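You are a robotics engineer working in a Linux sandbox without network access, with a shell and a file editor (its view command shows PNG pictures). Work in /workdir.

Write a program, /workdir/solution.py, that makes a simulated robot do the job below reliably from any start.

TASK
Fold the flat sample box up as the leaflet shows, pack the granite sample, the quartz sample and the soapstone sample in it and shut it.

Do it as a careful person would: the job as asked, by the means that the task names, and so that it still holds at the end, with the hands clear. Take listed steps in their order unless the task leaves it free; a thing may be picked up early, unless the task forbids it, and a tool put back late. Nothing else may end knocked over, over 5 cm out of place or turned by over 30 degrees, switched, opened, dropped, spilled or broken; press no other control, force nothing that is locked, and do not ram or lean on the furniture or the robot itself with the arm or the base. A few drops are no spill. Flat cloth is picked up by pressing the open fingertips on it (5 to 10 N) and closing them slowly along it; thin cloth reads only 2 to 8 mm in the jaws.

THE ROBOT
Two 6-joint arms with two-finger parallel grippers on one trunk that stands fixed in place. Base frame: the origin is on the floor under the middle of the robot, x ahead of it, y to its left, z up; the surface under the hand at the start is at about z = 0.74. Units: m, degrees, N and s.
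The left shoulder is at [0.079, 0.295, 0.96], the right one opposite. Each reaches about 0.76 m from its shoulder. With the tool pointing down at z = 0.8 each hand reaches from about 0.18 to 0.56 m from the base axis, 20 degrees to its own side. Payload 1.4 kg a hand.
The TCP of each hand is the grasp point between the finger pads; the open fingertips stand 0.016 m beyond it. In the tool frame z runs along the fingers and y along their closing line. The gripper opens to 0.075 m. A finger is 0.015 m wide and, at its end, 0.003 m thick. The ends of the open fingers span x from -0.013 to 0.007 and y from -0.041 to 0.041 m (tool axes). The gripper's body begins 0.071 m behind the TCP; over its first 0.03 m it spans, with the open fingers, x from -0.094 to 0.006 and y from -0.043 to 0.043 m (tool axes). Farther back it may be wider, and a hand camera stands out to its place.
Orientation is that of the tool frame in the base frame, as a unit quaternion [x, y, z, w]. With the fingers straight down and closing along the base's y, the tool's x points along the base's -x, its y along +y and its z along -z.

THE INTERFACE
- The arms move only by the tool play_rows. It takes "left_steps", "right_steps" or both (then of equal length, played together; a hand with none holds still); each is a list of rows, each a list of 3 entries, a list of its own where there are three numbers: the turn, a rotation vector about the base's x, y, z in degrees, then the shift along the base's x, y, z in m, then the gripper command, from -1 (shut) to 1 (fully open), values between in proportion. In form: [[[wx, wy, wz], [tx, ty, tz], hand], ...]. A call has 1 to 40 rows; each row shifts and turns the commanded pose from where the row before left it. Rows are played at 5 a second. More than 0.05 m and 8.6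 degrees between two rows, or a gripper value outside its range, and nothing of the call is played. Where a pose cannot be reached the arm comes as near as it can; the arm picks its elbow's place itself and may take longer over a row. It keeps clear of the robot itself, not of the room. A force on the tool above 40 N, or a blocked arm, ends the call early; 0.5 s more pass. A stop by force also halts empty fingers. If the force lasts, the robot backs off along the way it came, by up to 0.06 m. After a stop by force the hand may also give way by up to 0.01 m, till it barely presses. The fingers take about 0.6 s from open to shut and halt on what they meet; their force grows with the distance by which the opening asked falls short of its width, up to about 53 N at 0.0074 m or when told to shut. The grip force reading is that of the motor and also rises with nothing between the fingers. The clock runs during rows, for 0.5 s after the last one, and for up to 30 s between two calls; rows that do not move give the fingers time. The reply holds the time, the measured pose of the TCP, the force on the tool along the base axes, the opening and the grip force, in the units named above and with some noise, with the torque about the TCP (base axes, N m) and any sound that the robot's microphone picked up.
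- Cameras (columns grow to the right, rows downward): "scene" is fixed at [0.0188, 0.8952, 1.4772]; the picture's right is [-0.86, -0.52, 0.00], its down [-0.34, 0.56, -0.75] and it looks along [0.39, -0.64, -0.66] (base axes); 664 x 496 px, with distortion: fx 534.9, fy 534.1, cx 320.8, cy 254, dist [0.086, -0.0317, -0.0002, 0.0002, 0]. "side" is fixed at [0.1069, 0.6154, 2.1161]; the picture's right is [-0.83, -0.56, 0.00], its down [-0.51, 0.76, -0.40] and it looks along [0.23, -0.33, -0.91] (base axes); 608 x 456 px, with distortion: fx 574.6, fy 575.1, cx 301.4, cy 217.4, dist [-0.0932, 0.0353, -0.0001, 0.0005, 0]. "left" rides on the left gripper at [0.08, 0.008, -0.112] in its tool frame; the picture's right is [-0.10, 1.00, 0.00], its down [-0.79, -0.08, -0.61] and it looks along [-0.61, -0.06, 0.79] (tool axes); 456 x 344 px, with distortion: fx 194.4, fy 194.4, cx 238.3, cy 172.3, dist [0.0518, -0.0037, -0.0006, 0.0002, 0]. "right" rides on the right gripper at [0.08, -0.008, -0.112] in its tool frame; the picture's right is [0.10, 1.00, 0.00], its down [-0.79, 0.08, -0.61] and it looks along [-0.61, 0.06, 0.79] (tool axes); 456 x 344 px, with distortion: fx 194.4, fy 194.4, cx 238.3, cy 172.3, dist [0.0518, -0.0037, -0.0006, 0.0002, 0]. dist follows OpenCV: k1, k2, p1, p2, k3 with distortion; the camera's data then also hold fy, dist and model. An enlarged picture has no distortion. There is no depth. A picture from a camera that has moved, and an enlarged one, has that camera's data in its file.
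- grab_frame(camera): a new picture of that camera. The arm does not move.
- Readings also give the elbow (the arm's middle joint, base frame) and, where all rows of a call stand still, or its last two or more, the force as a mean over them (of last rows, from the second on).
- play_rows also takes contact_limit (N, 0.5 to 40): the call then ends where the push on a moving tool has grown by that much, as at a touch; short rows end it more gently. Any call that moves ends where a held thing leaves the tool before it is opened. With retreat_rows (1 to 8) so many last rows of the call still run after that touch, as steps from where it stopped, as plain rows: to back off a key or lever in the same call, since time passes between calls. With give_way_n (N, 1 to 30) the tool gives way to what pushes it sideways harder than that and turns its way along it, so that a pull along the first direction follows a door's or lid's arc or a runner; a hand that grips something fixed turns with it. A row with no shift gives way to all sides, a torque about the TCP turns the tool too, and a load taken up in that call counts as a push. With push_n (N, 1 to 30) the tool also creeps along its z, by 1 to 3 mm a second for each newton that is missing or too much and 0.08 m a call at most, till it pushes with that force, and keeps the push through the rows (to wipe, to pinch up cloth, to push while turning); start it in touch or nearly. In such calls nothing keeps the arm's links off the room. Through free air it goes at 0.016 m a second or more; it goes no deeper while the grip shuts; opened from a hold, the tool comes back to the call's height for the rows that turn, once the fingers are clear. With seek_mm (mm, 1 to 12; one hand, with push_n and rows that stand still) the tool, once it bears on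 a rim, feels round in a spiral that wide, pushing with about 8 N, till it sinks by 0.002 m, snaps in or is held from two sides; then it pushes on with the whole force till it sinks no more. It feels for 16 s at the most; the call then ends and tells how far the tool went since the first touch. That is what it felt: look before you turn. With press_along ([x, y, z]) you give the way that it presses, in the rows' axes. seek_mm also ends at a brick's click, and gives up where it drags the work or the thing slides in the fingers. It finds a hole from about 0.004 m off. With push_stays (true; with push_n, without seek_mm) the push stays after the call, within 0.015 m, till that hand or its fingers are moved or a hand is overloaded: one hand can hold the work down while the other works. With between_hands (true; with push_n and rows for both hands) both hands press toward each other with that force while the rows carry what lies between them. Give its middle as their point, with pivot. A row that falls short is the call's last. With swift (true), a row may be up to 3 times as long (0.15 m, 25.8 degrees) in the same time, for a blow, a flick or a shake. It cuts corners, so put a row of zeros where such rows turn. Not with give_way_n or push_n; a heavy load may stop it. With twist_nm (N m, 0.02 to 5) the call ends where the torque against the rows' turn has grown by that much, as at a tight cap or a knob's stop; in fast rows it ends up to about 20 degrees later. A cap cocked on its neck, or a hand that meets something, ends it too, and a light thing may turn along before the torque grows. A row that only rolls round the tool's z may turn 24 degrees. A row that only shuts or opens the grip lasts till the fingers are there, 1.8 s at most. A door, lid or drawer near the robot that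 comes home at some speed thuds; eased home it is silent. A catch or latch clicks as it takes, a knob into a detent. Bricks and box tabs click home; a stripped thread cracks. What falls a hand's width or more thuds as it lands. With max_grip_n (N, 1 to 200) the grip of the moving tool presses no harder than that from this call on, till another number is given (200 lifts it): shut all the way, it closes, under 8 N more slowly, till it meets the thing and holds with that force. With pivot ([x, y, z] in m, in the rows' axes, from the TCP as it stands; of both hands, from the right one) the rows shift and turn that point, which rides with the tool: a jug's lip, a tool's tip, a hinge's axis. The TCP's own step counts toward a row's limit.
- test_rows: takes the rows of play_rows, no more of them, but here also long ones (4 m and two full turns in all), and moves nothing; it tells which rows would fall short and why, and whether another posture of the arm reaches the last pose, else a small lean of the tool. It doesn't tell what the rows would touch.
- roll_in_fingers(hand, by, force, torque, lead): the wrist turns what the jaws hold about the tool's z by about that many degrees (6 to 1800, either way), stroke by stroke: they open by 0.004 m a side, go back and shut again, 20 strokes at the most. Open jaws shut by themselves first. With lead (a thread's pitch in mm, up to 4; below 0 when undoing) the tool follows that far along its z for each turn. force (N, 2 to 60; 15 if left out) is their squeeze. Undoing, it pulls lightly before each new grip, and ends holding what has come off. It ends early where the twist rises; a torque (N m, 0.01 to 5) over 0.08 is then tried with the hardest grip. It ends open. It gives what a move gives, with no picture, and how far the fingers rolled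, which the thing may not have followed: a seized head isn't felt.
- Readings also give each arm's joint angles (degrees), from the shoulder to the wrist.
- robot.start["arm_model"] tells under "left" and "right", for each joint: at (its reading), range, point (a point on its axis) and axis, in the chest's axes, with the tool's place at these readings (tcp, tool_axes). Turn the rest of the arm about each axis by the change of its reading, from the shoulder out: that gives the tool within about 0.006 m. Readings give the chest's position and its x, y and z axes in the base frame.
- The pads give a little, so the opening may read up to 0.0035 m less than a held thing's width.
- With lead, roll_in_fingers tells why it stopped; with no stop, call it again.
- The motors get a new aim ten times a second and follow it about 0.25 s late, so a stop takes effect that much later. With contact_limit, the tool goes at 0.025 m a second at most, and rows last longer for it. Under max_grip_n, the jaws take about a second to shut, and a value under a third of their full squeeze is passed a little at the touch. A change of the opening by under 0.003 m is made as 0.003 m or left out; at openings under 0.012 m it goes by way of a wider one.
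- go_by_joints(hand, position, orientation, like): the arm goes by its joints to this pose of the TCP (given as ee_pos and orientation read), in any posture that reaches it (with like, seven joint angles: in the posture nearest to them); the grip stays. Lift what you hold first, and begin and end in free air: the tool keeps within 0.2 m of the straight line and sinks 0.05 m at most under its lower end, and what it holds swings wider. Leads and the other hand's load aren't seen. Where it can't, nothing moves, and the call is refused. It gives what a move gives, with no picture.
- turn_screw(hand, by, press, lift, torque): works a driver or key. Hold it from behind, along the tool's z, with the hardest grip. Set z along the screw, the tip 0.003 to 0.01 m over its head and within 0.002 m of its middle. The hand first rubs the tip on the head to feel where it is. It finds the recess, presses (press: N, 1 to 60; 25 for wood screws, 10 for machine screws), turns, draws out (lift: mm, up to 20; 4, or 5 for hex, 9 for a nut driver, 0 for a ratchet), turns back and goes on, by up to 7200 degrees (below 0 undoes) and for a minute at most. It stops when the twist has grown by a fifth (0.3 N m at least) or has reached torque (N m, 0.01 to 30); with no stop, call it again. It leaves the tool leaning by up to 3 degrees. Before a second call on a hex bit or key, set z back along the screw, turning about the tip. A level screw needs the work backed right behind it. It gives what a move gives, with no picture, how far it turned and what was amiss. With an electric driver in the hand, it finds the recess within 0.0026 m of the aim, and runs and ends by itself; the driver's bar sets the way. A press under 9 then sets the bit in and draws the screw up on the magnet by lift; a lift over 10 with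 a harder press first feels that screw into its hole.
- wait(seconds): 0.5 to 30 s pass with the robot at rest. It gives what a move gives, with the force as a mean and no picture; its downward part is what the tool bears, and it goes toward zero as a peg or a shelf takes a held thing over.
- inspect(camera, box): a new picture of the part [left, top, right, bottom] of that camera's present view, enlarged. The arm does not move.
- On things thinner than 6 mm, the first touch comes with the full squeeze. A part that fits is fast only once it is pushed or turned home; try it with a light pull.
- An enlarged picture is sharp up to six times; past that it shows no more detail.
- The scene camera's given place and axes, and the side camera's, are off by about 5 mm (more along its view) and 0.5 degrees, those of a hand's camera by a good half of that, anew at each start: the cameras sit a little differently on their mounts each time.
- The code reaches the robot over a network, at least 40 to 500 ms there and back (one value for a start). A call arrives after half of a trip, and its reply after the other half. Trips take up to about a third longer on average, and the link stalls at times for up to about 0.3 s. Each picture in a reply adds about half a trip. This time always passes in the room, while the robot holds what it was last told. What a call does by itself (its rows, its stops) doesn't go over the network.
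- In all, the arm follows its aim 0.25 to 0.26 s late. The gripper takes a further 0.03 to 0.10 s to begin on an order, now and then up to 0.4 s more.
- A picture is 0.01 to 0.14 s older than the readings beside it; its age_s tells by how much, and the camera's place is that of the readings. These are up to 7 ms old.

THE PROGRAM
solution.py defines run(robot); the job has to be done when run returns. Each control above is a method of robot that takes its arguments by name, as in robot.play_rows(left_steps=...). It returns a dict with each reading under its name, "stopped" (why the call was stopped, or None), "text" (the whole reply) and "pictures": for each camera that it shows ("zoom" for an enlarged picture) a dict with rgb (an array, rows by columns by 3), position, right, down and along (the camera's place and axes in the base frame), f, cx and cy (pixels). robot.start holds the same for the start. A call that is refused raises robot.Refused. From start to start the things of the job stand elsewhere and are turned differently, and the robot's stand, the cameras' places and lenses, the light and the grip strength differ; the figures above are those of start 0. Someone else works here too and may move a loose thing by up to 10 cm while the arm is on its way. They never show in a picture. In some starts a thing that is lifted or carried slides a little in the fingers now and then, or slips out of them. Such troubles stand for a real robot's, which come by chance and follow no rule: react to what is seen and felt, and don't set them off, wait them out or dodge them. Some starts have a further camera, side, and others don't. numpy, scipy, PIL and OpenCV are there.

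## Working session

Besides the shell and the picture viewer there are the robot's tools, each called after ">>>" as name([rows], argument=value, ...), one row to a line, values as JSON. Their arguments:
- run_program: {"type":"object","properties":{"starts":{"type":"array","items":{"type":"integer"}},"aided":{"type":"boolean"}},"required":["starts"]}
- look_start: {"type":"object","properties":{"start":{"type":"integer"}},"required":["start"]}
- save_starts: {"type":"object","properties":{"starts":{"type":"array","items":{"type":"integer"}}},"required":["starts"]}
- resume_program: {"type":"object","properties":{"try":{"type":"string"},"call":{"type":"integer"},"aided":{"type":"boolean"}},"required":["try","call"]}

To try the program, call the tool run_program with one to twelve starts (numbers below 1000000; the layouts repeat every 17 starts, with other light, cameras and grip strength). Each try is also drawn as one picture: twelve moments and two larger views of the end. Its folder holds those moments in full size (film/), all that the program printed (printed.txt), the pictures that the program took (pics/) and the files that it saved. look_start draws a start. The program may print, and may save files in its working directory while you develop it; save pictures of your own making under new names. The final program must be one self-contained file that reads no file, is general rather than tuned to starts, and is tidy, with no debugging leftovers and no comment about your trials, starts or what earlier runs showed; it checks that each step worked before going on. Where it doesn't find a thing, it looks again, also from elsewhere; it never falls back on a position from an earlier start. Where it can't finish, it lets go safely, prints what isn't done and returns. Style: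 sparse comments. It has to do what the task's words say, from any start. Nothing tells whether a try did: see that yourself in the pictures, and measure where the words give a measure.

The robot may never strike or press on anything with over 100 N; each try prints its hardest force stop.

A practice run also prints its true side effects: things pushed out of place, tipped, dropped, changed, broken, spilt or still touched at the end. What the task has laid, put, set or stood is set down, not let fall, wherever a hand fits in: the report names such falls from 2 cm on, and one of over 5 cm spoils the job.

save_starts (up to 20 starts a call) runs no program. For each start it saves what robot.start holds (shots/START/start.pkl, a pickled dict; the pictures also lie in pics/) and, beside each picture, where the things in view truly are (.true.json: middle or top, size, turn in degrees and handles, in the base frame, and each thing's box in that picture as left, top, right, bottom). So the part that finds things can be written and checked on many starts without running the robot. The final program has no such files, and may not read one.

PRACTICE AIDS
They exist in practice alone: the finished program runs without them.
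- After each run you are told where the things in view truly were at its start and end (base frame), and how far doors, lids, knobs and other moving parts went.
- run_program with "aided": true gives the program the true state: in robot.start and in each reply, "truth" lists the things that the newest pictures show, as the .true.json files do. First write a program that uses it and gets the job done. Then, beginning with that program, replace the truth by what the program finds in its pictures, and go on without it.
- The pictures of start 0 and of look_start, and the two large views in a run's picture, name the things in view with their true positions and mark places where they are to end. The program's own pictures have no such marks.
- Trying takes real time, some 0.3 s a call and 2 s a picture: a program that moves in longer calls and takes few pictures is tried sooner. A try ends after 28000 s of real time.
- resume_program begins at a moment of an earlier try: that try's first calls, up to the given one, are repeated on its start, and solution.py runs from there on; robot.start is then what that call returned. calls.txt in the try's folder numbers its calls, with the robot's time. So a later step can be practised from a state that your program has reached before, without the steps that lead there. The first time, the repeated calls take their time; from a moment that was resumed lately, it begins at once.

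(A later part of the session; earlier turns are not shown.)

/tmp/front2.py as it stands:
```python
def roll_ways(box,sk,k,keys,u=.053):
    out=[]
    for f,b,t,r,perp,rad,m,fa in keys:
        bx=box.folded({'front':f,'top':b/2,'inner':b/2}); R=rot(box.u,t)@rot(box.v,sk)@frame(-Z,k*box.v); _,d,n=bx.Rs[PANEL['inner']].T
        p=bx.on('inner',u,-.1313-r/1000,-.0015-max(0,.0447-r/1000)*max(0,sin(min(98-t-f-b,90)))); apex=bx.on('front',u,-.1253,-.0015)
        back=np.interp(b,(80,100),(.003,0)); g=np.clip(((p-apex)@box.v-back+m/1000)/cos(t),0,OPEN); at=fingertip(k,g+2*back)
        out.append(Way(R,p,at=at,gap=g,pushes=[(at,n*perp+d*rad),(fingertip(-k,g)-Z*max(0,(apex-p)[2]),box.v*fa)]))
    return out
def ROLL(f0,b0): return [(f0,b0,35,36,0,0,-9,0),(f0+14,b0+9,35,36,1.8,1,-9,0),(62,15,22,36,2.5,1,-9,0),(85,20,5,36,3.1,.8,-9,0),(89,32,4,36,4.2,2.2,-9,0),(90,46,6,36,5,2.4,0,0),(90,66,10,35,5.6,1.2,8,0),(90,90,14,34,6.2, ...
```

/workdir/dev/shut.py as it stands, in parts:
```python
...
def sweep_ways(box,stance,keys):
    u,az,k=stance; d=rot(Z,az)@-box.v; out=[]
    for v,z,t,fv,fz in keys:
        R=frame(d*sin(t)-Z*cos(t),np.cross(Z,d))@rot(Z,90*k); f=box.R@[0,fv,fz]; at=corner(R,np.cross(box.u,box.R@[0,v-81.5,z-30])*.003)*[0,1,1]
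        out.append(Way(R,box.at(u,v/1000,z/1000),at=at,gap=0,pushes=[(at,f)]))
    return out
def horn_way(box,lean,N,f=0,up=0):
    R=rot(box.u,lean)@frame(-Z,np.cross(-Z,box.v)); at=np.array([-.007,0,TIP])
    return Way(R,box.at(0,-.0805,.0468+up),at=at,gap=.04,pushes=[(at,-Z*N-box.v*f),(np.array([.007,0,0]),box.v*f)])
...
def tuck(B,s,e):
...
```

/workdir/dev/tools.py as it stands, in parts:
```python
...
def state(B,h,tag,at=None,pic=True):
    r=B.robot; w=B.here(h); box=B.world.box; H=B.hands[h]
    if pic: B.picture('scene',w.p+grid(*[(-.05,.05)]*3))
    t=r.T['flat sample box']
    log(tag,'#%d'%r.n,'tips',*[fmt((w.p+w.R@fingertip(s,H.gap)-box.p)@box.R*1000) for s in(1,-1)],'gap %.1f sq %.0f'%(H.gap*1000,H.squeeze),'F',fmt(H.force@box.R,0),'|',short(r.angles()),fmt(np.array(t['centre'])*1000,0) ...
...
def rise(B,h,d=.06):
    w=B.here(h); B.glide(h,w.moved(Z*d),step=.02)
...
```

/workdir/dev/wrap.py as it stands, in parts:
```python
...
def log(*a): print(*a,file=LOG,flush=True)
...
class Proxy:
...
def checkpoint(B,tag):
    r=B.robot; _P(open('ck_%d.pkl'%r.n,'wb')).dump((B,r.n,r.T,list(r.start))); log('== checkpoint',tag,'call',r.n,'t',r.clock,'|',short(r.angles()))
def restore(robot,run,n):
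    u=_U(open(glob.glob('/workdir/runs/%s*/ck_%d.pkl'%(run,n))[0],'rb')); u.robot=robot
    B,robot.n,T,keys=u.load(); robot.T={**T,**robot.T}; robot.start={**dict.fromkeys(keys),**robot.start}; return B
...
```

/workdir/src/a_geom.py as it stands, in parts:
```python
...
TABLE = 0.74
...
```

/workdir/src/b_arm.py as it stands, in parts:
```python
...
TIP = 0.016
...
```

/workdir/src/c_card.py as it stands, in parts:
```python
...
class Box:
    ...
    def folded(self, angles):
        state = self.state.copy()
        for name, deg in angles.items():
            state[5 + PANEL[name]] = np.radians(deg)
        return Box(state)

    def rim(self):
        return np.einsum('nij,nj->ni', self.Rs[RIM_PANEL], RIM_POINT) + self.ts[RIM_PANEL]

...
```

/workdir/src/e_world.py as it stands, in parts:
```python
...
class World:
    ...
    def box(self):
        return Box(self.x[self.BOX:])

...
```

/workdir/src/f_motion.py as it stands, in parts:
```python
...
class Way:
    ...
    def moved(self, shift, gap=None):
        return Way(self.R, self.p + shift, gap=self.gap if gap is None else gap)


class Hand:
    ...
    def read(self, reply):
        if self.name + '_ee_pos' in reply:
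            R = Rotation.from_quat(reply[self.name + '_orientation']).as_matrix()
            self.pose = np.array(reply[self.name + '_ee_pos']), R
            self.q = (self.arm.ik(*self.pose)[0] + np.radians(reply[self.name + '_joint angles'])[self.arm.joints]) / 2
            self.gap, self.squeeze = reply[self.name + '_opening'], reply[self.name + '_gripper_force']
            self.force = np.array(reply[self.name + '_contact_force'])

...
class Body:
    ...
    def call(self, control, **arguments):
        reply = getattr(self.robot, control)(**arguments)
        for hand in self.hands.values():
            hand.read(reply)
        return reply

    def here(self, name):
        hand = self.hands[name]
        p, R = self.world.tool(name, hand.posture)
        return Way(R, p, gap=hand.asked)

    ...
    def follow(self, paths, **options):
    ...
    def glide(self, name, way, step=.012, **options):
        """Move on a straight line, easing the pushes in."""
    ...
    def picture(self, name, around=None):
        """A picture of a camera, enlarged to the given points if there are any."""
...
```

```bash
cd /workdir; cat dev/fold.py dev/crease.py dev/shut.py dev/pack0.py
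```

```text
CREASE=1.15
DEPTH={'left':.0428,'right':.0428,'left wing':.034,'right wing':.034,'flap':.034}
LENGTH={'left':.157,'right':.157,'left wing':.139,'right wing':.139,'flap':.175}
def corner(R,along):
    w=np.clip(R.T@along/.1,-1,1); return np.array([.007*w[0],.003*w[1],TIP])
def fold_ways(box,name,stance,angles,overlap=0.,rest=0.):
    along,roll,tilt,skew=stance; c,ax,out=box.hinge(name); L=DEPTH[name]; ways=[]
    R=rot(ax,-tilt)@rot(out,skew)@rot(Z,roll)@frame(-Z,np.cross(Z,out))
    for a in angles:
        Q=rot(ax,a); tip=c+ax*along+Q@(out*L-Z*THICK/2)-overlap*rot(ax,max(a,90-tilt))@out
        at=corner(R,rot(ax,max(a,60))@Z); tip[2]=max(tip[2],TABLE+(R@(at-corner(R,-Z)))[2])
        lever=L-overlap*np.clip((a+tilt-80)/15,0,1); aim=max(a,72)
        force=CREASE*LENGTH[name]*np.clip((a-rest)/(12+.6*rest),0,1)/lever/cos(aim-a)
        if rest==0: force=max(force,10*np.clip((24-a)/12,0,1))
        ways.append(Way(R,tip,at=at,gap=0,pushes=[(at,rot(ax,aim if a>8 or rest else 90-2.2*a)@Z*force)]))
    return ways
def holds2(B,h,points,force):
    out=[]; base=B.hands[h].arm.points[0]
    for P,lean,az,roll in itertools.product(points,(12,25,38,50),(0,35,-35,70,-70),(0,90,-90,180)):
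        d=rot(Z,az)@unit((P-base)*[1,1,0]); R=frame(d*sin(lean)-Z*cos(lean),np.cross(Z,d))@rot(Z,roll); at=corner(R,-Z)
        out.append((lean/300,Way(R,P,at=at,gap=0,pushes=[(at,-Z*force)]),(fmt(P,3),lean,az,roll)))
    return out
def stroke(B,h,ways,hold=None,every=2,tag=None,extra=None,most=3,gain=.5,**kw):
    H=B.hands[h]; extra=np.zeros(3) if extra is None else extra
    for i in range(0,len(ways),every):
        part=[Way(w.R,w.p,gap=w.gap,pushes=list(w.pushes)+[(Z*TIP,extra)]) for w in ways[i:i+every]]; paths={h:part}
        if hold: paths[OTHER[h]]=[Way(hold.R,hold.p,gap=hold.gap,pushes=hold.pushes+[(hold.pushes[0][0],-.5*sum(f for _,f in w.pushes)*[1,1,0])]) for w in part]
        ok=B.follow(paths,**kw); w=part[-1]
        here=B.here(h); box=B.world.box; miss=w.p+w.R@Z*TIP-here.p-here.R@Z*TIP; t=B.robot.T['flat sample box']
        if tag: log(tag,i,'miss',fmt(miss@box.R*1000),'gap %.1f sq %.0f'%(H.gap*1000,H.squeeze),'extra',fmt(extra@box.R),short({n:a for n,a in B.robot.angles().items() if n in WATCH}),fmt(np.array(t['centre'])*1000,0))
        if not ok: log('not ok')
        p,R,P,A=H.arm.chain(H.q); J=np.cross(A,p+R@Z*TIP-P)
        extra=extra+gain*np.linalg.solve(J.T@(J/SERVO[:,None]),miss); extra*=min(1,most/max(norm(extra),1e-9))
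    return extra
def fold_plan(B,name):
    box=B.world.box; top=(-9,); A=(0,90,165); bs=[box.folded({name:a}) for a in A]; parent=NAMES[PARENT[PANEL[name]]]
    c=OUTLINE[PANEL[parent]].mean(0); spots=[box.on(parent,*(c+d),THICK/2) for d in grid((-.055,0,.055),(-.05,0,.05))]
    for h in SIDE:
        O=[(abs(s[2]-10)/100+abs(s[3])/100+abs(s[0])*3,h,fold_ways(box,name,s,A[:1])+fold_ways(box,name,s,A[1:],.012),s) for s in itertools.product((0,.03,-.03),(90,-90,0),(10,22,2),(0,12,-12,24,-24))]
        _,ways,s=best(B,O,bs); w=B.rate(h,ways,bs)
        if w<0: continue
        other=swept(B,h,ways); hold=brace(B,OTHER[h],holds2(B,OTHER[h],spots,26),other,[box])
        if hold is None: continue
        w=min(w,B.rate(OTHER[h],[hold],[box],other))-[o[0] for o in O if o[3]==s][0]
        if w>top[0]: top=(w,h,s,hold)
    log('fold plan',name,top[:3]); return top[1:]
def away(B,h):
    rise(B,h,.06); B.travel(h,PARK[h])
def fold(B,name,goal=160,wait=2):
    global WATCH; WATCH=(name,'lid','back'); W=B.world; h,s,hold=fold_plan(B,name); press(B,OTHER[h],hold); out=W.box.hinge(name)[2]
    if W.box.angle[name]<22:
        w=fold_ways(W.box,name,s,[0])[0]; B.travel(h,w.moved(Z*.05+out*.008)); W.disturb(.004,1); look0(B,[h]); w=fold_ways(W.box,name,s,[0])[0]; at=w.pushes[0][0]
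        B.settle(h,w.moved(Z*.005+out*.007),.001)
        down=[Way(w.R,w.p+out*d,gap=0,pushes=[(at,-Z*a-out*b)]) for d,a,b in((.007,1,0),(.007,4,0),(.007,4,0),(.003,4,3),(0,4,7),(0,3,10),(0,1,10))]
        stroke(B,h,down,hold,7,'down',gain=0,pace=.008)
        stroke(B,h,fold_ways(W.box,name,s,[3,6,9,12,16,20,25,30,36,42,50,58,66,74]),hold,2,'lift',gain=0,pace=.008); state(B,h,'lifted')
        stroke(B,h,fold_ways(W.box,name,s,[60,45,35],0,35)+[fold_ways(W.box,name,s,[30],0,35)[0].moved(out*.008)],hold,9,'back',gain=0); B.hands[h].trim*=0
        B.picture('scene',W.box.rim()); sync(B,[name]); checkpoint(B,'lifted')
    rest=W.box.angle[name]; w=fold_ways(W.box,name,s,[rest],.012,rest)[0]; B.settle(h,w.moved(out*.006),.0015)
    stroke(B,h,fold_ways(W.box,name,s,np.linspace(rest,goal,19)[1:],.012,rest),hold,2,'over',pace=.008); state(B,h,'over'); B.call('wait',seconds=wait)
    ways=fold_ways(W.box,name,s,np.linspace(goal,80,6)[1:],.012,95); stroke(B,h,ways,hold,9,'back',gain=0); B.hands[h].trim*=0; away(B,h)
    B.follow({OTHER[h]:[hold.moved(0*Z)]}); away(B,OTHER[h]); W.disturb(); W.expect(name,90,8); look0(B,['scene','side']); checkpoint(B,name)
class Lever:
    """One finger pins the parent panel, the other takes the free edge round the crease."""
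    TILT=30
    def __init__(s,box,name,stance,rest):
        s.along,s.skew,s.k=stance; s.L=DEPTH[name]; s.rest=rest
        piv,s.ax,s.out=box.hinge(name); s.a=min(s.L+.003,OPEN-.006-s.L*cos(max(rest-6,0)))
        s.pin=piv+s.ax*s.along-s.out*s.a+Z*THICK/2; s.tilt0=np.clip(s.chord(rest)[0]-11,-2.3,s.TILT)
    def chord(s,th):
        e=np.array([s.a+s.L*cos(th)+.0015*sin(th),s.L*sin(th)-.0015*cos(th)-.0015]); return np.degrees(np.arctan2(e[1],e[0])),norm(e)
    def shape(s,th):
        slope,length=s.chord(th); tilt=min(s.TILT,s.tilt0+slope-s.chord(s.rest)[0])
        if th>90+tilt: return tilt,(s.a*sin(th)+.0015*(1+cos(th)))/sin(th-tilt)
        return tilt,length*cos(slope-tilt)
    def way(s,tilt,gap,up=0,N=0,T=0*Z,ask=None,seat=0,P=0):
        R=rot(s.ax,tilt)@rot(s.out,s.skew)@frame(-Z,s.k*s.out); x=.007*np.sign(-R[2,0])*min(1,abs(s.skew)/3)
        inner,outer=fingertip(-s.k,gap,x),fingertip(s.k,gap,x)
        return Way(R,s.pin+Z*up,at=inner+[0,-s.k*.003*np.clip(tilt/5,0,1),0],gap=gap if ask is None else ask,pushes=[(inner,-Z*N-T),(outer,T-Z*seat-s.out*P)])
    def bent(s,th,ask=None):
        tilt,gap=s.shape(th); share=min(1,(th-s.rest)/(5+.6*s.rest))
        return s.way(tilt,gap,0,24,rot(s.ax,th)@Z*6*share,gap-.002*(th<120) if ask is None else ask,P=np.interp(th,(60,130),(8,3))*share)
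def crease_plan(B,name):
    box=B.world.box; bs=[box.folded({name:a}) for a in(0,80,150)]; O=[]
    for h,s in itertools.product(SIDE,itertools.product((0,.025,-.025),(0,8,-8,16,-16),(1,-1))):
        O.append((abs(s[1])/50+abs(s[0])*3,h,[Lever(box,name,s,0).bent(0),Lever(box,name,s,14).bent(80),Lever(box,name,s,70).bent(160)],s))
    h,_,s=best(B,O,bs); return h,s
SPRING=((0,10,27,45,78,105,148,170),(0,0,9,20,42,58,83,96))
def crease(B,name,want,squeeze=15):
    W=B.world; robot=B.robot; h,s=crease_plan(B,name); H=B.hands[h]; B.travel(h,Lever(W.box,name,s,0).way(-2.3,OPEN,.06)); W.disturb(); look0(B,[h])
    for attempt in range(9):
        rest=max(W.box.angle[name],0)
        if rest>want-3: break
        V=Lever(W.box,name,s,rest); B.glide(h,V.way(V.tilt0,OPEN,.015)); W.disturb(.003,1); look0(B,[h]); V=Lever(W.box,name,s,rest); t0=V.tilt0; seat=(t0<-2)*1.
        B.settle(h,V.way(t0,OPEN,.004),.0015); B.follow({h:[V.way(t0,OPEN,0,3,seat=3*seat),V.way(t0,OPEN,0,16,seat=8*seat)]},pace=.01); th=rest; seen=[]
        if rest<12:
            B.jaws(h,0,max_grip_n=squeeze); slack=H.gap-V.shape(rest)[1]; seen=[(H.gap,H.squeeze)]
            while th<35 and slack>-.012:
                ok=B.follow({h:[V.bent(t,0) for t in th+np.arange(1.5,10,1.5)]},pace=.01); seen.append((H.gap,H.squeeze))
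                if not ok or H.gap<V.shape(th+9)[1]+slack-.007: th+=4; break
                th+=9
        else:
            goal=min(np.interp(want,*SPRING[::-1]),80 if rest<33 else 180 if V.a>V.L else 125); n=int((goal-rest)/3)+2
            ok=B.follow({h:[V.bent(t) for t in np.linspace(rest,goal,n)]},pace=.01); th=goal; seen=[(H.gap,H.squeeze),(V.shape(th)[1],0)]
            if ok and goal>125: B.call('wait',seconds=2)
        state(B,h,'%s rest %.0f to %.0f %s'%(name,rest,th,' '.join('%.1f/%.0f'%(g*1000,q) for g,q in seen)))
        tilt=V.shape(th)[0]; B.follow({h:[V.way(tilt,g,0,14) for g in np.linspace(H.gap,OPEN,int((OPEN-H.gap)/.012)+2)[1:]]+[V.way(tilt,OPEN,0,3),V.way(tilt,OPEN,.015)]},max_grip_n=200); H.trim*=0
        W.disturb(.003,1); W.expect(name,max(rest,np.interp(th,*SPRING)),4); look0(B,[h,'scene'],'true %.0f'%robot.angles()[name])
    rise(B,h); state(B,h,'end'); checkpoint(B,name)
SWEEP=[(296,5,48,0,0),(283,5,48,-1,-2),(280,5,48,-3,-1),(280,6,48,-3,1),(276,32,48,-2.5,1.2),(250,52,52,-1.2,.5),(215,85,57,-1.2,.5),(163,120,60,-1.2,0),(113,112,60,-2,-.5),(80,86,60,-3,-1),(53,80,60,-3.5,-1.5),(20,79,60,-3,-2),(-10,79,60,-2,-1.5)]
def sweep_ways(box,stance,keys):
    u,az,k=stance; d=rot(Z,az)@-box.v; out=[]
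    for v,z,t,fv,fz in keys:
        R=frame(d*sin(t)-Z*cos(t),np.cross(Z,d))@rot(Z,90*k); f=box.R@[0,fv,fz]; at=corner(R,np.cross(box.u,box.R@[0,v-81.5,z-30])*.003)*[0,1,1]
        out.append(Way(R,box.at(u,v/1000,z/1000),at=at,gap=0,pushes=[(at,f)]))
    return out
def horn_way(box,lean,N,f=0,up=0):
    R=rot(box.u,lean)@frame(-Z,np.cross(-Z,box.v)); at=np.array([-.007,0,TIP])
    return Way(R,box.at(0,-.0805,.0468+up),at=at,gap=.04,pushes=[(at,-Z*N-box.v*f),(np.array([.007,0,0]),box.v*f)])
def shut1(B):
    global WATCH; WATCH=('back','lid','flap','left wing','right wing'); W=B.world; box=W.box
    O=[(abs(s[1])/100+abs(s[0]-.03)*3,'right',sweep_ways(box,s,[SWEEP[1],SWEEP[7],SWEEP[-1]]),s) for s in itertools.product((0,.03,.05),(0,-15,-25),(1,-1))]
    _,_,s=best(B,O,[box,box.folded({'back':40,'lid':22}),box.folded({'back':90,'lid':70})])
    log('horn',[B.rate('left',[horn_way(box,l,0)],[box.folded({'back':90,'lid':70})]) for l in(0,20,42)])
    B.travel('right',sweep_ways(box,s,SWEEP[:1])[0].moved(Z*.05+box.v*.02)); B.travel('left',horn_way(box,42,0,up=.04)); W.disturb(.003,1); look0(B,['left','right']); box=W.box
    B.settle('left',horn_way(box,42,0,up=.005)); B.follow({'left':[horn_way(box,42,n) for n in(3,8,15)]},pace=.01); state(B,'left','horn')
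    B.settle('right',sweep_ways(box,s,SWEEP[:1])[0].moved(Z*.003),.002)
    e=track(B,'right',sweep_ways(box,s,keyed(SWEEP[:5],(1,1,1,3))),6,'lift',gain=0,pace=.01); state(B,'right','lifted')
    e=track(B,'right',sweep_ways(box,s,keyed(SWEEP[4:10],(3,3,4,4,4))),3,'up',most=2,gain=.4,pace=.012); state(B,'right','up'); checkpoint(B,'up %s %s'%(s,e))
    e=track(B,'right',sweep_ways(box,s,keyed(SWEEP[9:],(3,3,3))),1,'over',extra=e,most=3,gain=.4,pace=.012); B.picture('scene',W.box.folded({'back':90,'lid':70}).rim()); checkpoint(B,'over %s %s'%(s,e))
def swing_ways(box,s,angles,gap,pull=1.):
    u,sk,k=s; out=[]
    for a in angles:
        b=box.folded({'back':a*.93,'lid':a*.07,'flap':np.interp(a,(0,40,100),(64,60,42))}); w=pinch_way(b,'flap',(u,.306),(sin(sk),-cos(sk)),k,gap)
        r=unit(w.p-box.at(u,.0815)); w.pushes=[(0*Z,(np.cross(box.u,r)*1.3*min(1,a/12)+r*min(1,a/12))*pull)]; out.append(w)
    return out
def raise_lid(B):
    global WATCH; WATCH=('back','lid','flap','left wing','right wing'); W=B.world; box=W.box; A=(0,50,98); h='left'
    O=[(abs(s[1])/100+abs(s[0])*3,h,swing_ways(box,s,A,.003),s) for s in itertools.product((0,.03,-.03),(0,15,-15,30,-30),(1,-1))]
    _,_,s=best(B,O,[box.folded({'back':a}) for a in A])
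    w=swing_ways(box,s,[0],.035)[0]; B.travel(h,w.moved(-w.R[:,2]*.04)); W.disturb(.003,1); look0(B,[h]); box=W.box
    B.settle(h,swing_ways(box,s,[0],.035)[0],.002); B.jaws(h,0,max_grip_n=30); state(B,h,'pinched',pic=False)
    track(B,h,swing_ways(box,s,np.linspace(4,100,25),0),5,'swing',most=1.5,gain=.3,pace=.015); state(B,h,'up'); B.call('wait',seconds=2)
    B.follow({h:swing_ways(box,s,np.linspace(95,52,10),0,.3)}); B.jaws(h,.04,max_grip_n=200); w=B.here(h); B.glide(h,w.moved(-w.R[:,2]*.045)); state(B,h,'let go')
    W.disturb(.004,1); W.expect('back',48,6); W.expect('lid',3,3); B.travel('left',horn_way(box,42,0,up=.04)); look0(B,['scene','side','left']); checkpoint(B,'raised')
SWEEP2=[(185,85,60,0,0),(150,85,60,-.3,.2),(115,84,60,-1.6,0),(84,82,60,-3,0),(53,80,60,-4,-1.5),(20,79,60,-3,-2),(-10,79,60,-2,-1.5)]
def shut2(B):
    global WATCH; WATCH=('back','lid','flap','left wing','right wing'); W=B.world; box=W.box
    O=[(abs(s[1])/100+abs(s[0]-.02)*3,'right',sweep_ways(box,s,[SWEEP2[0],SWEEP2[3],SWEEP2[-1]]),s) for s in itertools.product((0,.02,.04),(0,-15,-25),(1,-1))]
    _,_,s=best(B,O,[box,box.folded({'back':90,'lid':0}),box.folded({'back':90,'lid':70})])
    B.settle('left',horn_way(box,42,0,up=.005)); B.follow({'left':[horn_way(box,42,n) for n in(3,8,18)]},pace=.01)
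    w=sweep_ways(box,s,SWEEP2[:1])[0]; B.travel('right',w.moved(box.v*.07)); B.glide('right',w); look0(B,['right','left']); box=W.box
    e=track(B,'right',sweep_ways(box,s,keyed(SWEEP2,(3,3,3,3,3,3))),2,'over',most=3,gain=.4,pace=.012); B.picture('scene',W.box.folded({'back':90,'lid':70}).rim()); state(B,'left','horn',pic=False); checkpoint(B,'over %s %s'%(s,e))
def tuck(B,s,e):
    W=B.world; box=W.box
    for l,f in((32,2),(22,3.5),(12,5),(5,5)):
        B.follow({'left':[horn_way(box,l+5,18,f),horn_way(box,l,18,f)]}); state(B,'left','lean %d'%l,pic=l==5)
    for z,fz in((74,-3),(69,-4),(64,-5),(60,-5)):
        B.follow({'right':sweep_ways(box,s,[(-10,z,60,-2,fz)])}); state(B,'right','down %d'%z,pic=False)
    B.picture('scene',box.folded({'back':90,'lid':80}).rim())
    B.follow({'left':[horn_way(box,l,n,f) for l,n,f in((12,14,2),(22,10,0),(30,5,0),(35,0,0))]}); rise(B,'left',.05); state(B,'left','horn off',pic=False)
    for z,fz in((54,-5),(48,-6),(46.5,-12)):
        B.follow({'right':sweep_ways(box,s,[(-10,z,56,-1,fz)])}); state(B,'right','down %d'%z,pic=False)
    B.call('wait',seconds=3); B.hands['right'].trim*=0; rise(B,'right',.06); 
    for i in range(3): B.picture('scene',box.folded({'back':90,'lid':80}).rim()); state(B,'right','free',pic=False); B.call('wait',seconds=10)
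    checkpoint(B,'shut')
def stone_way(c,yaw,k,tilt,gap,push=0):
    y=k*np.array([cos(yaw),sin(yaw),0]); R=rot(y,tilt)@frame(-Z,y)
    return Way(R,c-Z*.006,at=corner(R,-Z)*[1,0,1],gap=gap,pushes=[(0*Z,-Z*push)])
def carry(B,h,c0,y0,c1,yaws,tag):
    W=B.world; O=[]
    for k,tilt,y1 in itertools.product((1,-1),(0,15,-15,28,-28),yaws):
        m=min(W.joints(h,w.p+Z*dz,w.R)[1] for w in(stone_way(c0,y0,k,tilt,0),stone_way(c1,y1,k,tilt,0)) for dz in(0,.07)); O.append((min(m,12)-abs(tilt)/6,k,tilt,y1))
    m,k,tilt,y1=max(O); log(tag,h,'margin %.1f'%m,k,tilt,y1)
    if m<0: return None
    w=stone_way(c0,y0,k,tilt,.064); B.travel(h,w.moved(Z*.07)); look0(B,[h,'scene']); B.settle(h,w.moved(Z*.025),.0015); B.glide(h,w); B.jaws(h,0); H=B.hands[h]; log('gap',H.gap,H.squeeze)
    a=stone_way(c0+Z*.07,y0,k,tilt,0,-2.3); B.glide(h,a); b=stone_way(c1+Z*.07,y1,k,tilt,0,-2.3); q0,q1=[W.joints(h,w.p,w.R)[0] for w in(a,b)]
    B.play({h:[(H.command(q0+(q1-q0)*t,a.pushes),0) for t in np.linspace(0,1,int(abs(q1-q0).max()/.08)+2)[1:]]},pace=.03); look0(B,[h,'scene'])
    B.settle(h,stone_way(c1+Z*.03,y1,k,tilt,0,-2.3),.0015); B.glide(h,stone_way(c1,y1,k,tilt,0,-2.3),pace=.01); B.follow({h:[stone_way(c1,y1,k,tilt,0,3)]}); state(B,h,'down',pic=False)
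    B.jaws(h,.049); B.follow({h:[stone_way(c1,y1,k,tilt,.049)]}); rise(B,h,.07); return y1
def pack0(B):
    r=B.robot
    for n,u in(('granite',0),('quartz',.054),('soapstone',-.054)):
        t=r.T[n+' sample']; c,y=np.array(t['centre']),t['yaw']; box=B.world.box; goal=box.at(u,.008,.013); ys=(box.yaw,box.yaw+180)
        if carry(B,'left',c,y,goal,ys,n) is None:
            B.travel('left',PARK['left']); mid=box.at(.02,.235,.013); y=carry(B,'right',c,y,mid,range(0,360,30),n); B.travel('right',PARK['right'])
            log(r.T[n+' sample']['centre'],mid); carry(B,'left',mid,y,goal,ys,n)
        B.picture('left'); t=r.T[n+' sample']; log(n,fmt((np.array(t['centre'])-box.p)@box.R*1000),t['yaw'],t['tilt'])
```

```bash
cd /workdir; cat dev/front.py dev/front2.py dev/off.py dev/env2.py dev/sheet.py; ls runs | tail -40; ls runs/055_start5 runs/055_start5/pics
```

```text
def front_plan(B,h):
    box=B.world.box; O=[]
    F=lambda f,b: box.folded({'front':f,'top':b/2,'inner':b/2}); bs=[F(0,0),F(22,43),F(90,25),F(90,90),F(90,170)]
    for sk,k in itertools.product((0,12,-12),(1,-1)):
        O.append((abs(sk)/100,h,plane_ways(box,sk,k,-1,[LIFT[0]])+plane_ways(box,sk,k,1,[UNDER[-1],PUSH[-1],ROUND[5],ROUND[-1]]),(sk,k)))
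    _,ways,t=best(B,O,bs); return t,brace(B,OTHER[h],holds(box,grid((-.04,-.02,0,.02,.04),(0,.015,.03)),22,False),swept(B,h,ways),[box])
def erect(B,h,t):
    W=B.world; w=plane_ways(W.box,*t,-1,[(-180,8,12,55,0,0,0)])[0]; B.travel(h,w.moved(Z*.05)); W.disturb(.004,1); look0(B,[h]); box=W.box
    B.settle(h,plane_ways(box,*t,-1,[(-179,4,12,55,0,0,0)])[0],.001); checkpoint(B,'ready')
    track(B,h,plane_ways(box,*t,-1,[LIFT[0]]*3+keyed(LIFT,(3,3,2,2,2,3,3))),3,'lift',gain=0,pace=.008); state(B,h,'lifted')
    B.follow({h:plane_ways(box,*t,-1,[(-150,62,24,55,1,0,0),(-165,70,24,55,0,0,0),(-195,70,28,20,0,0,0),(-200,50,32,0,0,0,0),(-195,15,32,0,0,0,0)])}); B.hands[h].trim*=0; state(B,h,'released')
def roll(B,h,t):
    box=B.world.box; B.settle(h,plane_ways(box,*t,1,[(-190,8,32,0,0,0,0)])[0],.002)
    track(B,h,plane_ways(box,*t,1,keyed(UNDER,(2,4))),2,'under',gain=0,pace=.01); state(B,h,'under')
    e=track(B,h,plane_ways(box,*t,1,PUSH),2,'push',pace=.01); state(B,h,'pushed'); checkpoint(B,'pushed %s'%e)
    track(B,h,plane_ways(box,*t,1,keyed(ROUND,(1,1,2,2,2,2,2,2,2))),2,'round',extra=e*.5,pace=.008); state(B,h,'rolled'); checkpoint(B,'rolled')
def roll_ways(box,sk,k,keys,u=0):
    out=[]
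    for f,a,b,t,r,perp,rad,m,fa in keys:
        bx=box.folded({'front':f,'top':a,'inner':b}); R=rot(box.u,t)@rot(box.v,sk)@frame(-Z,k*box.v); _,d,n=bx.Rs[PANEL['inner']].T
        p=bx.on('inner',u,-.1313-r/1000,-.0015-max(0,.0417-r/1000)*max(0,sin(min(98-t-f-a-b,90)))); apex=bx.on('front',u,-.1253,-.0015)
        back=np.interp(a+b,(80,100),(.003,0)); g=np.clip(((p-apex)@box.v-back+m/1000)/cos(t),0,OPEN); at=fingertip(k,g+2*back)
        out.append(Way(R,p,at=at,gap=g,pushes=[(at,n*perp+d*rad),(fingertip(-k,g)-Z*max(0,(apex-p)[2]),box.v*fa)]))
    return out
exec(open('/workdir/dev/env2.py').read())
for f in('wrap','tools','fold','crease'): exec(open('/workdir/dev/%s.py'%f).read())
log=lambda *a: None
class Fake:
    def __init__(s,i): s.start=start(i); s.Refused=Exception
class NoRoom:
    def distance(s,P): return np.full(len(P),1.)
B=Planner(Fake(5)); B.room=NoRoom(); W=B.world
def mk(x,y,yaw,ang={}):
    s=np.zeros(5+len(NAMES)); s[:3]=x,y,TABLE; s[5]=np.radians(yaw); return Box(s).folded(ang)
TRAY={n:90 for n in NAMES if 'ear' in n or n in('left','right','front','top','inner')}
import os,glob,pickle,json; os.chdir('/tmp')
exec(''.join(open(f).read() for f in sorted(glob.glob('/workdir/src/*.py'))))
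np.set_printoptions(precision=4,suppress=True,linewidth=200)
def fmt(v,n=1): return '['+' '.join('%.*f'%(n,x) for x in np.ravel(v))+']'
def start(i): return pickle.load(open('/workdir/shots/%d/start.pkl'%i,'rb'))
def truth(i):
    T={}
    for c in('scene','side','left','right'):
        f='/workdir/shots/%d/pics/000_%s.true.json'%(i,c)
        if os.path.exists(f):
            for t in json.load(open(f))['things']: T[t['name']]=t
    return T
def overlay(view,box,scale=2):
    im=cv2.resize(view.rgb,None,fx=scale,fy=scale,interpolation=cv2.INTER_CUBIC); E=Edges(view,box)
    m=cv2.resize(view.blind,None,fx=scale,fy=scale,interpolation=cv2.INTER_NEAREST)>0; im[m,2]=np.minimum(im[m,2].astype(int)+60,255)
    for uv,h,fr in zip(E.uv,E.half,E.free):
        a,b=[tuple((((uv+s*h*.6+.5)*scale-.5)*16).astype(int).tolist()) for s in(-1,1)]; cv2.line(im,a,b,(255,0,0) if fr else (0,255,0),1,cv2.LINE_AA,4)
    return im
def sheet(ims,n=3,w=530,name='/tmp/a.png'):
    h=w*3//4; ims=[cv2.resize(i,(w,h),interpolation=cv2.INTER_AREA) for i in ims]; ims+=[ims[0]*0]*(-len(ims)%n)
    cv2.imwrite(name,np.vstack([np.hstack(ims[i:i+n]) for i in range(0,len(ims),n)])[...,::-1])
import sys,glob
from PIL import Image,ImageDraw
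run=sorted(glob.glob('/workdir/runs/*'))[-1] if sys.argv[1]=='last' else glob.glob('/workdir/runs/'+sys.argv[1]+'*')[0]
pat=sys.argv[2] if len(sys.argv)>2 else 'pics/*zoom*.png'
fs=sorted(glob.glob(run+'/'+pat))
if len(sys.argv)>3: fs=eval('fs['+sys.argv[3]+']')
w=int(sys.argv[4]) if len(sys.argv)>4 else 500; h=w*3//4
n=min(len(fs),max(1,(1600 if w<600 else 1400)//w))
M=Image.new('RGB',(w*n,h*((len(fs)+n-1)//n)))
for i,f in enumerate(fs):
    im=Image.open(f).convert('RGB'); im.thumbnail((w,h)); ImageDraw.Draw(im).text((3,3),f.split('/')[-1],fill=(255,0,0)); M.paste(im,((i%n)*w,(i//n)*h))
M.save('/tmp/a.png'); print(run,len(fs))
018_start12
019_start10
019_start12
019_start5
020_start5
021_start5
022_start5
023_start5
024_start5
025_start5
026_start5
027_start5
028_start5
029_start5
030_start5
031_start5
032_start5
033_start5
034_start5
035_start5
036_start5
037_start5
038_start5
039_start5
040_start5
041_start5
042_start5
043_start5
044_start5
045_start5
046_start5
047_start5
048_start5
049_start5
050_start5
051_start5
052_start5
053_start5
054_start5
055_start5
runs/055_start5:
calls.txt
ck_768.pkl
film
film.png
log.txt
pics
printed.txt
solution.py

runs/055_start5/pics:
820_zoom.json
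820_zoom.png
825_zoom.json
825_zoom.png
830_zoom.json
830_zoom.png
838_zoom.json
838_zoom.png
840_zoom.json
840_zoom.png
842_zoom.json
842_zoom.png
```

```bash
cd /workdir; cat runs/055_start5/log.txt | cut -c1-260; python3 dev/sheet.py 055 'pics/*zoom*.png' ':' 500; tail -20 runs/055_start5/solution.py; ls pics start0 start0/pics
```

```text
lean 32 #746 tips [19.0 -78.6 50.2] [-21.3 -79.6 50.0] gap 40.4 sq 0 F [-3 -4 18] | front=89 top=92 inner=87 back=91 lid=68 flap=64 left=92 lfe=90 lbe=92 lw=92 right=89 rfe=90 rbe=92 rw=97 [397 368 741] -173.0 0
lean 22 #747 tips [18.7 -78.4 49.3] [-21.6 -79.5 49.4] gap 40.3 sq 0 F [-4 -4 19] | front=89 top=92 inner=87 back=91 lid=66 flap=75 left=92 lfe=90 lbe=92 lw=92 right=89 rfe=90 rbe=92 rw=97 [397 368 741] -173.0 0
lean 12 #748 tips [18.1 -78.9 48.6] [-22.1 -79.8 48.8] gap 40.3 sq 0 F [-2 -3 20] | front=89 top=92 inner=87 back=91 lid=65 flap=85 left=92 lfe=90 lbe=92 lw=92 right=89 rfe=90 rbe=92 rw=97 [397 368 741] -173.0 0
lean 5 #750 tips [17.6 -78.4 48.0] [-22.7 -79.2 48.5] gap 40.3 sq 0 F [-3 -2 19] | front=89 top=92 inner=87 back=91 lid=65 flap=92 left=92 lfe=90 lbe=92 lw=92 right=89 rfe=90 rbe=92 rw=97 [397 368 741] -173.0 0
down 74 #751 tips [19.7 -17.6 91.1] [19.7 -17.6 91.1] gap 0.0 sq 40 F [-1 0 6] | front=89 top=92 inner=87 back=91 lid=65 flap=92 left=92 lfe=90 lbe=92 lw=92 right=89 rfe=90 rbe=91 rw=97 [397 368 741] -173.0 0
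down 69 #752 tips [19.3 -18.2 91.3] [19.3 -18.2 91.3] gap 0.0 sq 40 F [2 4 8] | front=89 top=92 inner=87 back=90 lid=67 flap=93 left=92 lfe=90 lbe=92 lw=92 right=89 rfe=90 rbe=90 rw=97 [397 368 741] -173.0 0
down 64 #753 tips [19.7 -19.7 92.6] [19.7 -19.7 92.6] gap 0.0 sq 41 F [7 13 9] | front=89 top=92 inner=87 back=91 lid=67 flap=94 left=92 lfe=90 lbe=92 lw=92 right=89 rfe=90 rbe=90 rw=97 [397 368 741] -173.0 0
down 60 #754 tips [19.9 -21.1 86.1] [19.9 -21.1 86.1] gap 0.0 sq 40 F [4 9 8] | front=89 top=92 inner=87 back=91 lid=70 flap=98 left=92 lfe=90 lbe=92 lw=92 right=89 rfe=90 rbe=90 rw=97 [397 368 741] -173.0 0
horn off #757 tips [19.5 -96.2 79.7] [-20.8 -96.3 80.3] gap 40.3 sq 0 F [1 0 -4] | front=89 top=92 inner=87 back=86 lid=80 flap=-8 left=92 lfe=90 lbe=92 lw=92 right=89 rfe=90 rbe=89 rw=97 [397 368 741] -173.0 0
down 54 #758 tips [20.5 -19.8 68.2] [20.5 -19.8 68.2] gap 0.0 sq 40 F [-0 1 5] | front=89 top=92 inner=87 back=86 lid=84 flap=-29 left=92 lfe=90 lbe=92 lw=92 right=89 rfe=90 rbe=89 rw=97 [397 368 741] -173.0 0
   #759 play_rows STOP stopped in row 1 (right hand): the force on the tool passed its limit at 40 N (the readings are from after the stop); the commanded pose is now the measured one {}
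down 48 #759 tips [22.1 -16.3 49.1] [22.1 -16.3 49.1] gap 0.0 sq 40 F [-2 -3 0] | front=89 top=92 inner=87 back=88 lid=90 flap=-6 left=92 lfe=90 lbe=92 lw=92 right=89 rfe=90 rbe=89 rw=96 [397 368 741] -173.0 0
down 46 #760 tips [24.4 -18.6 60.3] [24.4 -18.6 60.3] gap 0.0 sq 40 F [2 1 16] | front=89 top=92 inner=87 back=87 lid=93 flap=-25 left=92 lfe=90 lbe=92 lw=92 right=89 rfe=90 rbe=89 rw=96 [397 368 741] -173.0 0
free #763 tips [27.6 -13.6 106.2] [27.6 -13.6 106.2] gap 0.0 sq 40 F [3 7 -0] | front=89 top=92 inner=87 back=86 lid=83 flap=-1 left=92 lfe=90 lbe=92 lw=92 right=89 rfe=90 rbe=89 rw=96 [397 368 741] -173.0 0
free #765 tips [27.9 -15.5 110.5] [27.9 -15.5 110.5] gap 0.0 sq 40 F [1 0 -2] | front=89 top=92 inner=87 back=86 lid=83 flap=-1 left=92 lfe=90 lbe=92 lw=92 right=89 rfe=90 rbe=89 rw=96 [397 368 741] -173.0 0
free #767 tips [28.0 -16.1 112.6] [28.0 -16.1 112.6] gap 0.0 sq 40 F [-0 -0 -1] | front=89 top=92 inner=87 back=86 lid=83 left=92 lfe=90 lbe=92 lw=92 right=89 rfe=90 rbe=89 rw=96 [397 368 741] -173.0 0
== checkpoint shut call 768 t 1231.8 | front=89 top=92 inner=87 back=86 lid=83 left=92 lfe=90 lbe=92 lw=92 right=89 rfe=90 rbe=89 rw=96
/workdir/runs/055_start5 6
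    B.settle('left',horn_way(box,42,0,up=.005)); B.follow({'left':[horn_way(box,42,n) for n in(3,8,18)]},pace=.01)
    w=sweep_ways(box,s,SWEEP2[:1])[0]; B.travel('right',w.moved(box.v*.07)); B.glide('right',w); look0(B,['right','left']); box=W.box
    e=track(B,'right',sweep_ways(box,s,keyed(SWEEP2,(3,3,3,3,3,3))),2,'over',most=3,gain=.4,pace=.012); B.picture('scene',W.box.folded({'back':90,'lid':70}).rim()); state(B,'left','horn',pic=False); checkpoint(B,'over %s %s'%(s,e))
def tuck(B,s,e):
    W=B.world; box=W.box
    for l,f in((32,2),(22,3.5),(12,5),(5,5)):
        B.follow({'left':[horn_way(box,l+5,18,f),horn_way(box,l,18,f)]}); state(B,'left','lean %d'%l,pic=l==5)
    for z,fz in((74,-3),(69,-4),(64,-5),(60,-5)):
        B.follow({'right':sweep_ways(box,s,[(-10,z,60,-2,fz)])}); state(B,'right','down %d'%z,pic=False)
    B.picture('scene',box.folded({'back':90,'lid':80}).rim())
    B.follow({'left':[horn_way(box,l,n,f) for l,n,f in((12,14,2),(22,10,0),(30,5,0),(35,0,0))]}); rise(B,'left',.05); state(B,'left','horn off',pic=False)
    for z,fz in((54,-5),(48,-6),(46.5,-12)):
        B.follow({'right':sweep_ways(box,s,[(-10,z,56,-1,fz)])}); state(B,'right','down %d'%z,pic=False)
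    B.call('wait',seconds=3); B.hands['right'].trim*=0; rise(B,'right',.06); 
    for i in range(3): B.picture('scene',box.folded({'back':90,'lid':80}).rim()); state(B,'right','free',pic=False); B.call('wait',seconds=10)
    checkpoint(B,'shut')
def run(robot):
    robot=Proxy(robot); B=restore(robot,'054',745); W=B.world
    try: tuck(B,(.02,-15,-1),0)
    except Exception: log(traceback.format_exc())
pics:

start0:
pics

start0/pics:
000_left.json
000_left.png
000_right.json
000_right.png
000_scene.json
000_scene.png
000_side.json
000_side.png
```

View /tmp/a.png

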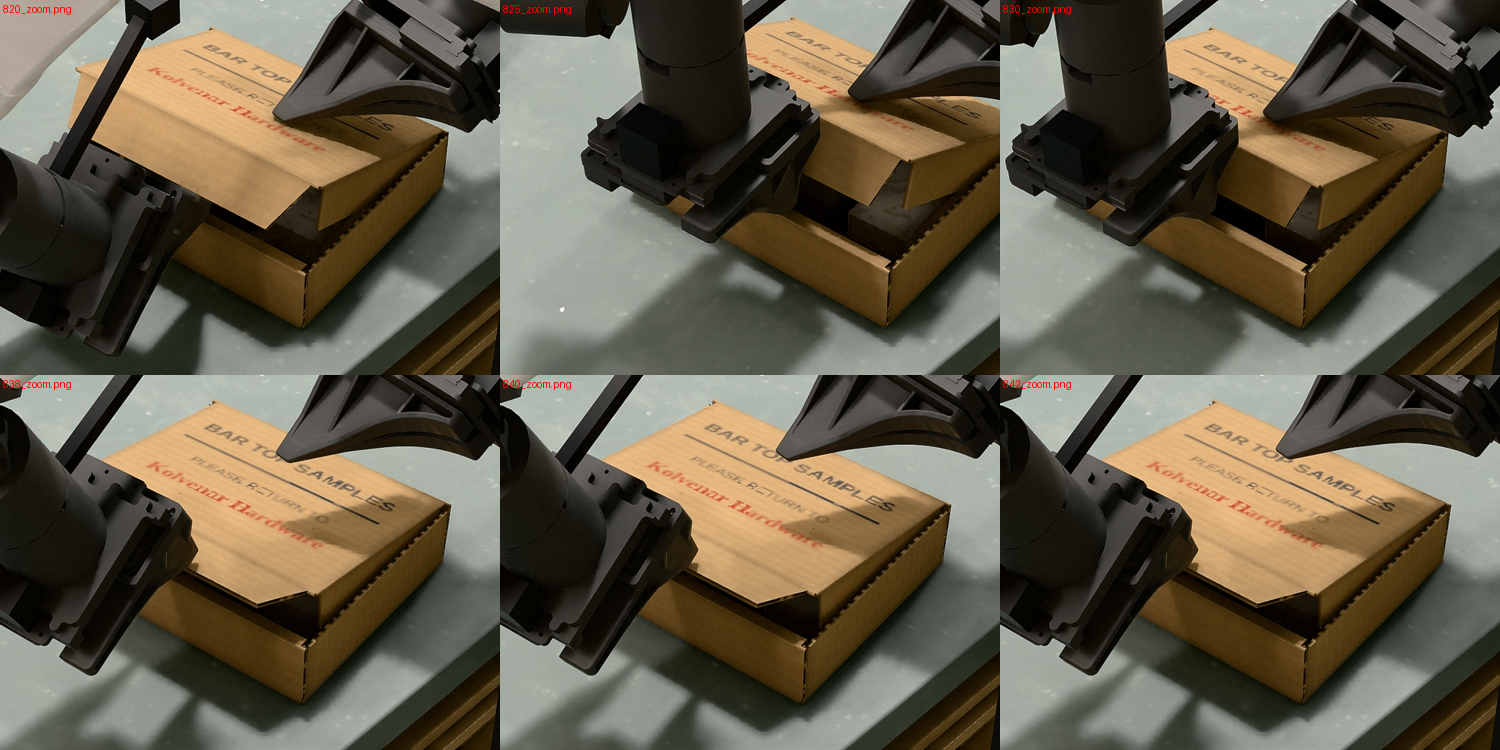

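View /workdir/start0/pics/000_scene.png

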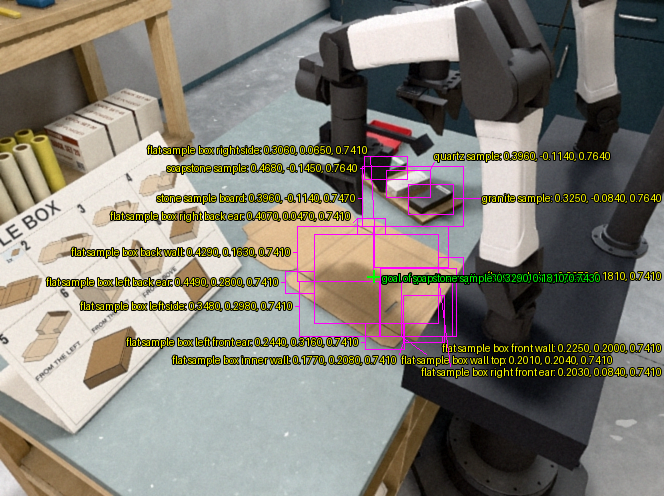

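```bash
cd /workdir; python3 - <<'EOF'
s=open('dev/shut.py').read()
i=s.index('def tuck')
s=s[:i]+'''def tuck(B,s,e):
    W=B.world; box=W.box; R=lambda z,fz,t=60: sweep_ways(box,s,[(-15,z,t,-2,fz)])[0]
    for l,f,z,fz in((32,2,78,-3),(22,3.5,76,-4),(12,5,74,-5),(5,5,72,-6)):
        B.follow({'left':[horn_way(box,l+5,18,f),horn_way(box,l,18,f)],'right':[R(z,fz)]*2}); state(B,'right','lean %d'%l,pic=l==5)
    for fz in np.arange(-7,-20,-1.5):
        B.follow({'right':[R(60,fz)]},pace=.01); state(B,'right','down %d'%fz,pic=False)
        w=B.here('right')
        if (w.p+w.R@Z*TIP)[2]<TABLE+.066: break
    B.picture('scene',box.folded({'back':90,'lid':80}).rim()); checkpoint(B,'in')
    B.follow({'right':[R(56,-5)]},pace=.01); state(B,'right','eased',pic=False)
    B.follow({'left':[horn_way(box,l,n,f) for l,n,f in((12,14,2),(22,10,0),(30,5,0),(35,0,0))]}); state(B,'left','leant',pic=False); w=B.here('left'); B.glide('left',w.moved(Z*.02-box.v*.04)); state(B,'left','horn off')
    for z,fz in((50,-6),(46.5,-10),(46.5,-15)):
        B.follow({'right':[R(z,fz,58)]},pace=.01); state(B,'right','down %d'%z,pic=False)
    B.call('wait',seconds=3); B.hands['right'].trim*=0; B.follow({'right':[R(46.5,0,58)]}); rise(B,'right',.06); 
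    for i in range(2): B.picture('scene',box.folded({'back':90,'lid':80}).rim()); state(B,'right','free',pic=False); B.call('wait',seconds=20)
    checkpoint(B,'shut')
'''
open('dev/shut.py','w').write(s)
EOF
cat dev/fold.py dev/shut.py - <<'EOF' | ./mk.sh
def run(robot):
    robot=Proxy(robot); B=restore(robot,'054',745); W=B.world
    try: tuck(B,(.02,-15,-1),0)
    except Exception: log(traceback.format_exc())
EOF
```

```text
(no output)
```

>>> resume_program(try="054_start5", call=745, aided=true)

```text
start 5: the program ran to its end; ended at 1242 s after 21 calls; force stops 0; side effects: none; picture: runs/056_start5/film.png
truly, at the start (base frame, m): flat sample box middle [0.427, 0.203, 0.741], turned -82.0 degrees; granite sample middle [0.448, -0.008, 0.764], turned -106.0 degrees; flat sample box inside top [0.429, 0.203, 0.743], turned -82.0 degrees; quartz sample middle [0.424, -0.082, 0.764], turned -111.0 degrees; soapstone sample middle [0.4, -0.157, 0.764], turned -107.0 degrees; stone sample board middle [0.424, -0.082, 0.747], turned -108.0 degrees; flat sample box wall top middle [0.3, 0.186, 0.741], turned to -0.0 degrees (shut 90.0, open 0.0); flat sample box inner wall middle [0.276, 0.182, 0.741], turned to 0.0 degrees (shut 90.0, open 0.0); flat sample box front wall middle [0.325, 0.189, 0.741], turned to -0.0 degrees (shut 90.0, open 0.0); flat sample box right front ear middle [0.339, 0.072, 0.741], turned to -0.0 degrees (shut 90.0, open 0.0); flat sample box right side middle [0.443, 0.086, 0.741], turned to 0.0 degrees (shut 90.0, open 0.0); flat sample box left front ear middle [0.307, 0.306, 0.741], turned to -0.0 degrees (shut 90.0, open 0.0); flat sample box left side middle [0.411, 0.32, 0.741], turned to 0.0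 degrees (shut 90.0, open 0.0); flat sample box back wall middle [0.53, 0.217, 0.741], turned to -0.0 degrees (shut 90.0, open 0.0); flat sample box right back ear middle [0.545, 0.1, 0.741], turned to 0.0 degrees (shut 90.0, open 0.0); flat sample box left back ear middle [0.513, 0.334, 0.741], turned to 0.0 degrees (shut 90.0, open 0.0)
truly, at the end (base frame, m): flat sample box middle [0.397, 0.368, 0.741], turned -173.0 degrees; flat sample box inside top [0.398, 0.366, 0.743], turned -173.0 degrees; flat sample box wall top middle [0.387, 0.446, 0.784], turned to 92.1 degrees (shut 90.0, open 0.0); flat sample box front wall middle [0.387, 0.449, 0.763], turned to 89.3 degrees (shut 90.0, open 0.0); flat sample box inner wall middle [0.388, 0.442, 0.763], turned to 86.9 degrees (shut 90.0, open 0.0); flat sample box lid flap middle [0.388, 0.437, 0.761], turned to 84.3 degrees (shut 90.0, open 0.0); flat sample box lid middle [0.398, 0.361, 0.781], turned to 95.2 degrees (shut 90.0, open 0.0); flat sample box right lid wing middle [0.309, 0.351, 0.765], turned to 96.7 degrees (shut 90.0, open 0.0); flat sample box right side middle [0.301, 0.355, 0.763], turned to 89.7 degrees (shut 90.0, open 0.0); flat sample box right back ear middle [0.336, 0.281, 0.763], turned to 89.3 degrees (shut 90.0, open 0.0); flat sample box back wall middle [0.408, 0.286, 0.763], turned to 87.2 degrees (shut 90.0, open 0.0); flat sample box left side middle [0.492, 0.38, 0.763], turned to 91.6 degrees (shut 90.0, open 0.0); flat sample box left lid wing middle [0.489, 0.375, 0.765], turned to 91.8 degrees (shut 90.0, open 0.0); leaflet middle [0.399, 0.642, 0.56], turned -90.0 degrees; leaflet middle [0.738, 0.659, 0.873], turned -89.0 degrees; subpanel board middle [0.65, 0.225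, 0.612], turned 0.0 degrees
truly, parts that move: flat sample box wall top turns from 90 (shut) to 0 (open) degrees: -0 at the start, -0 to 92.2 on the way, 92.1 at the end; flat sample box inner wall turns from 90 (shut) to 0 (open) degrees: 0 at the start, 0 to 86.9 on the way, 86.9 at the end; flat sample box front wall turns from 90 (shut) to 0 (open) degrees: -0 at the start, -0 to 89.4 on the way, 89.3 at the end; flat sample box right front ear turns from 90 (shut) to 0 (open) degrees: -0 at the start, -0 to 89.5 on the way, 89.5 at the end; flat sample box right side turns from 90 (shut) to 0 (open) degrees: 0 at the start, 0 to 89.7 on the way, 89.7 at the end; flat sample box left front ear turns from 90 (shut) to 0 (open) degrees: -0 at the start, -0 to -0 on the way, -0 at the end; flat sample box left side turns from 90 (shut) to 0 (open) degrees: 0 at the start, 0 to 91.6 on the way, 91.6 at the end; flat sample box back wall turns from 90 (shut) to 0 (open) degrees: -0 at the start, -0 to 90.7 on the way, 87.2 at the end
```

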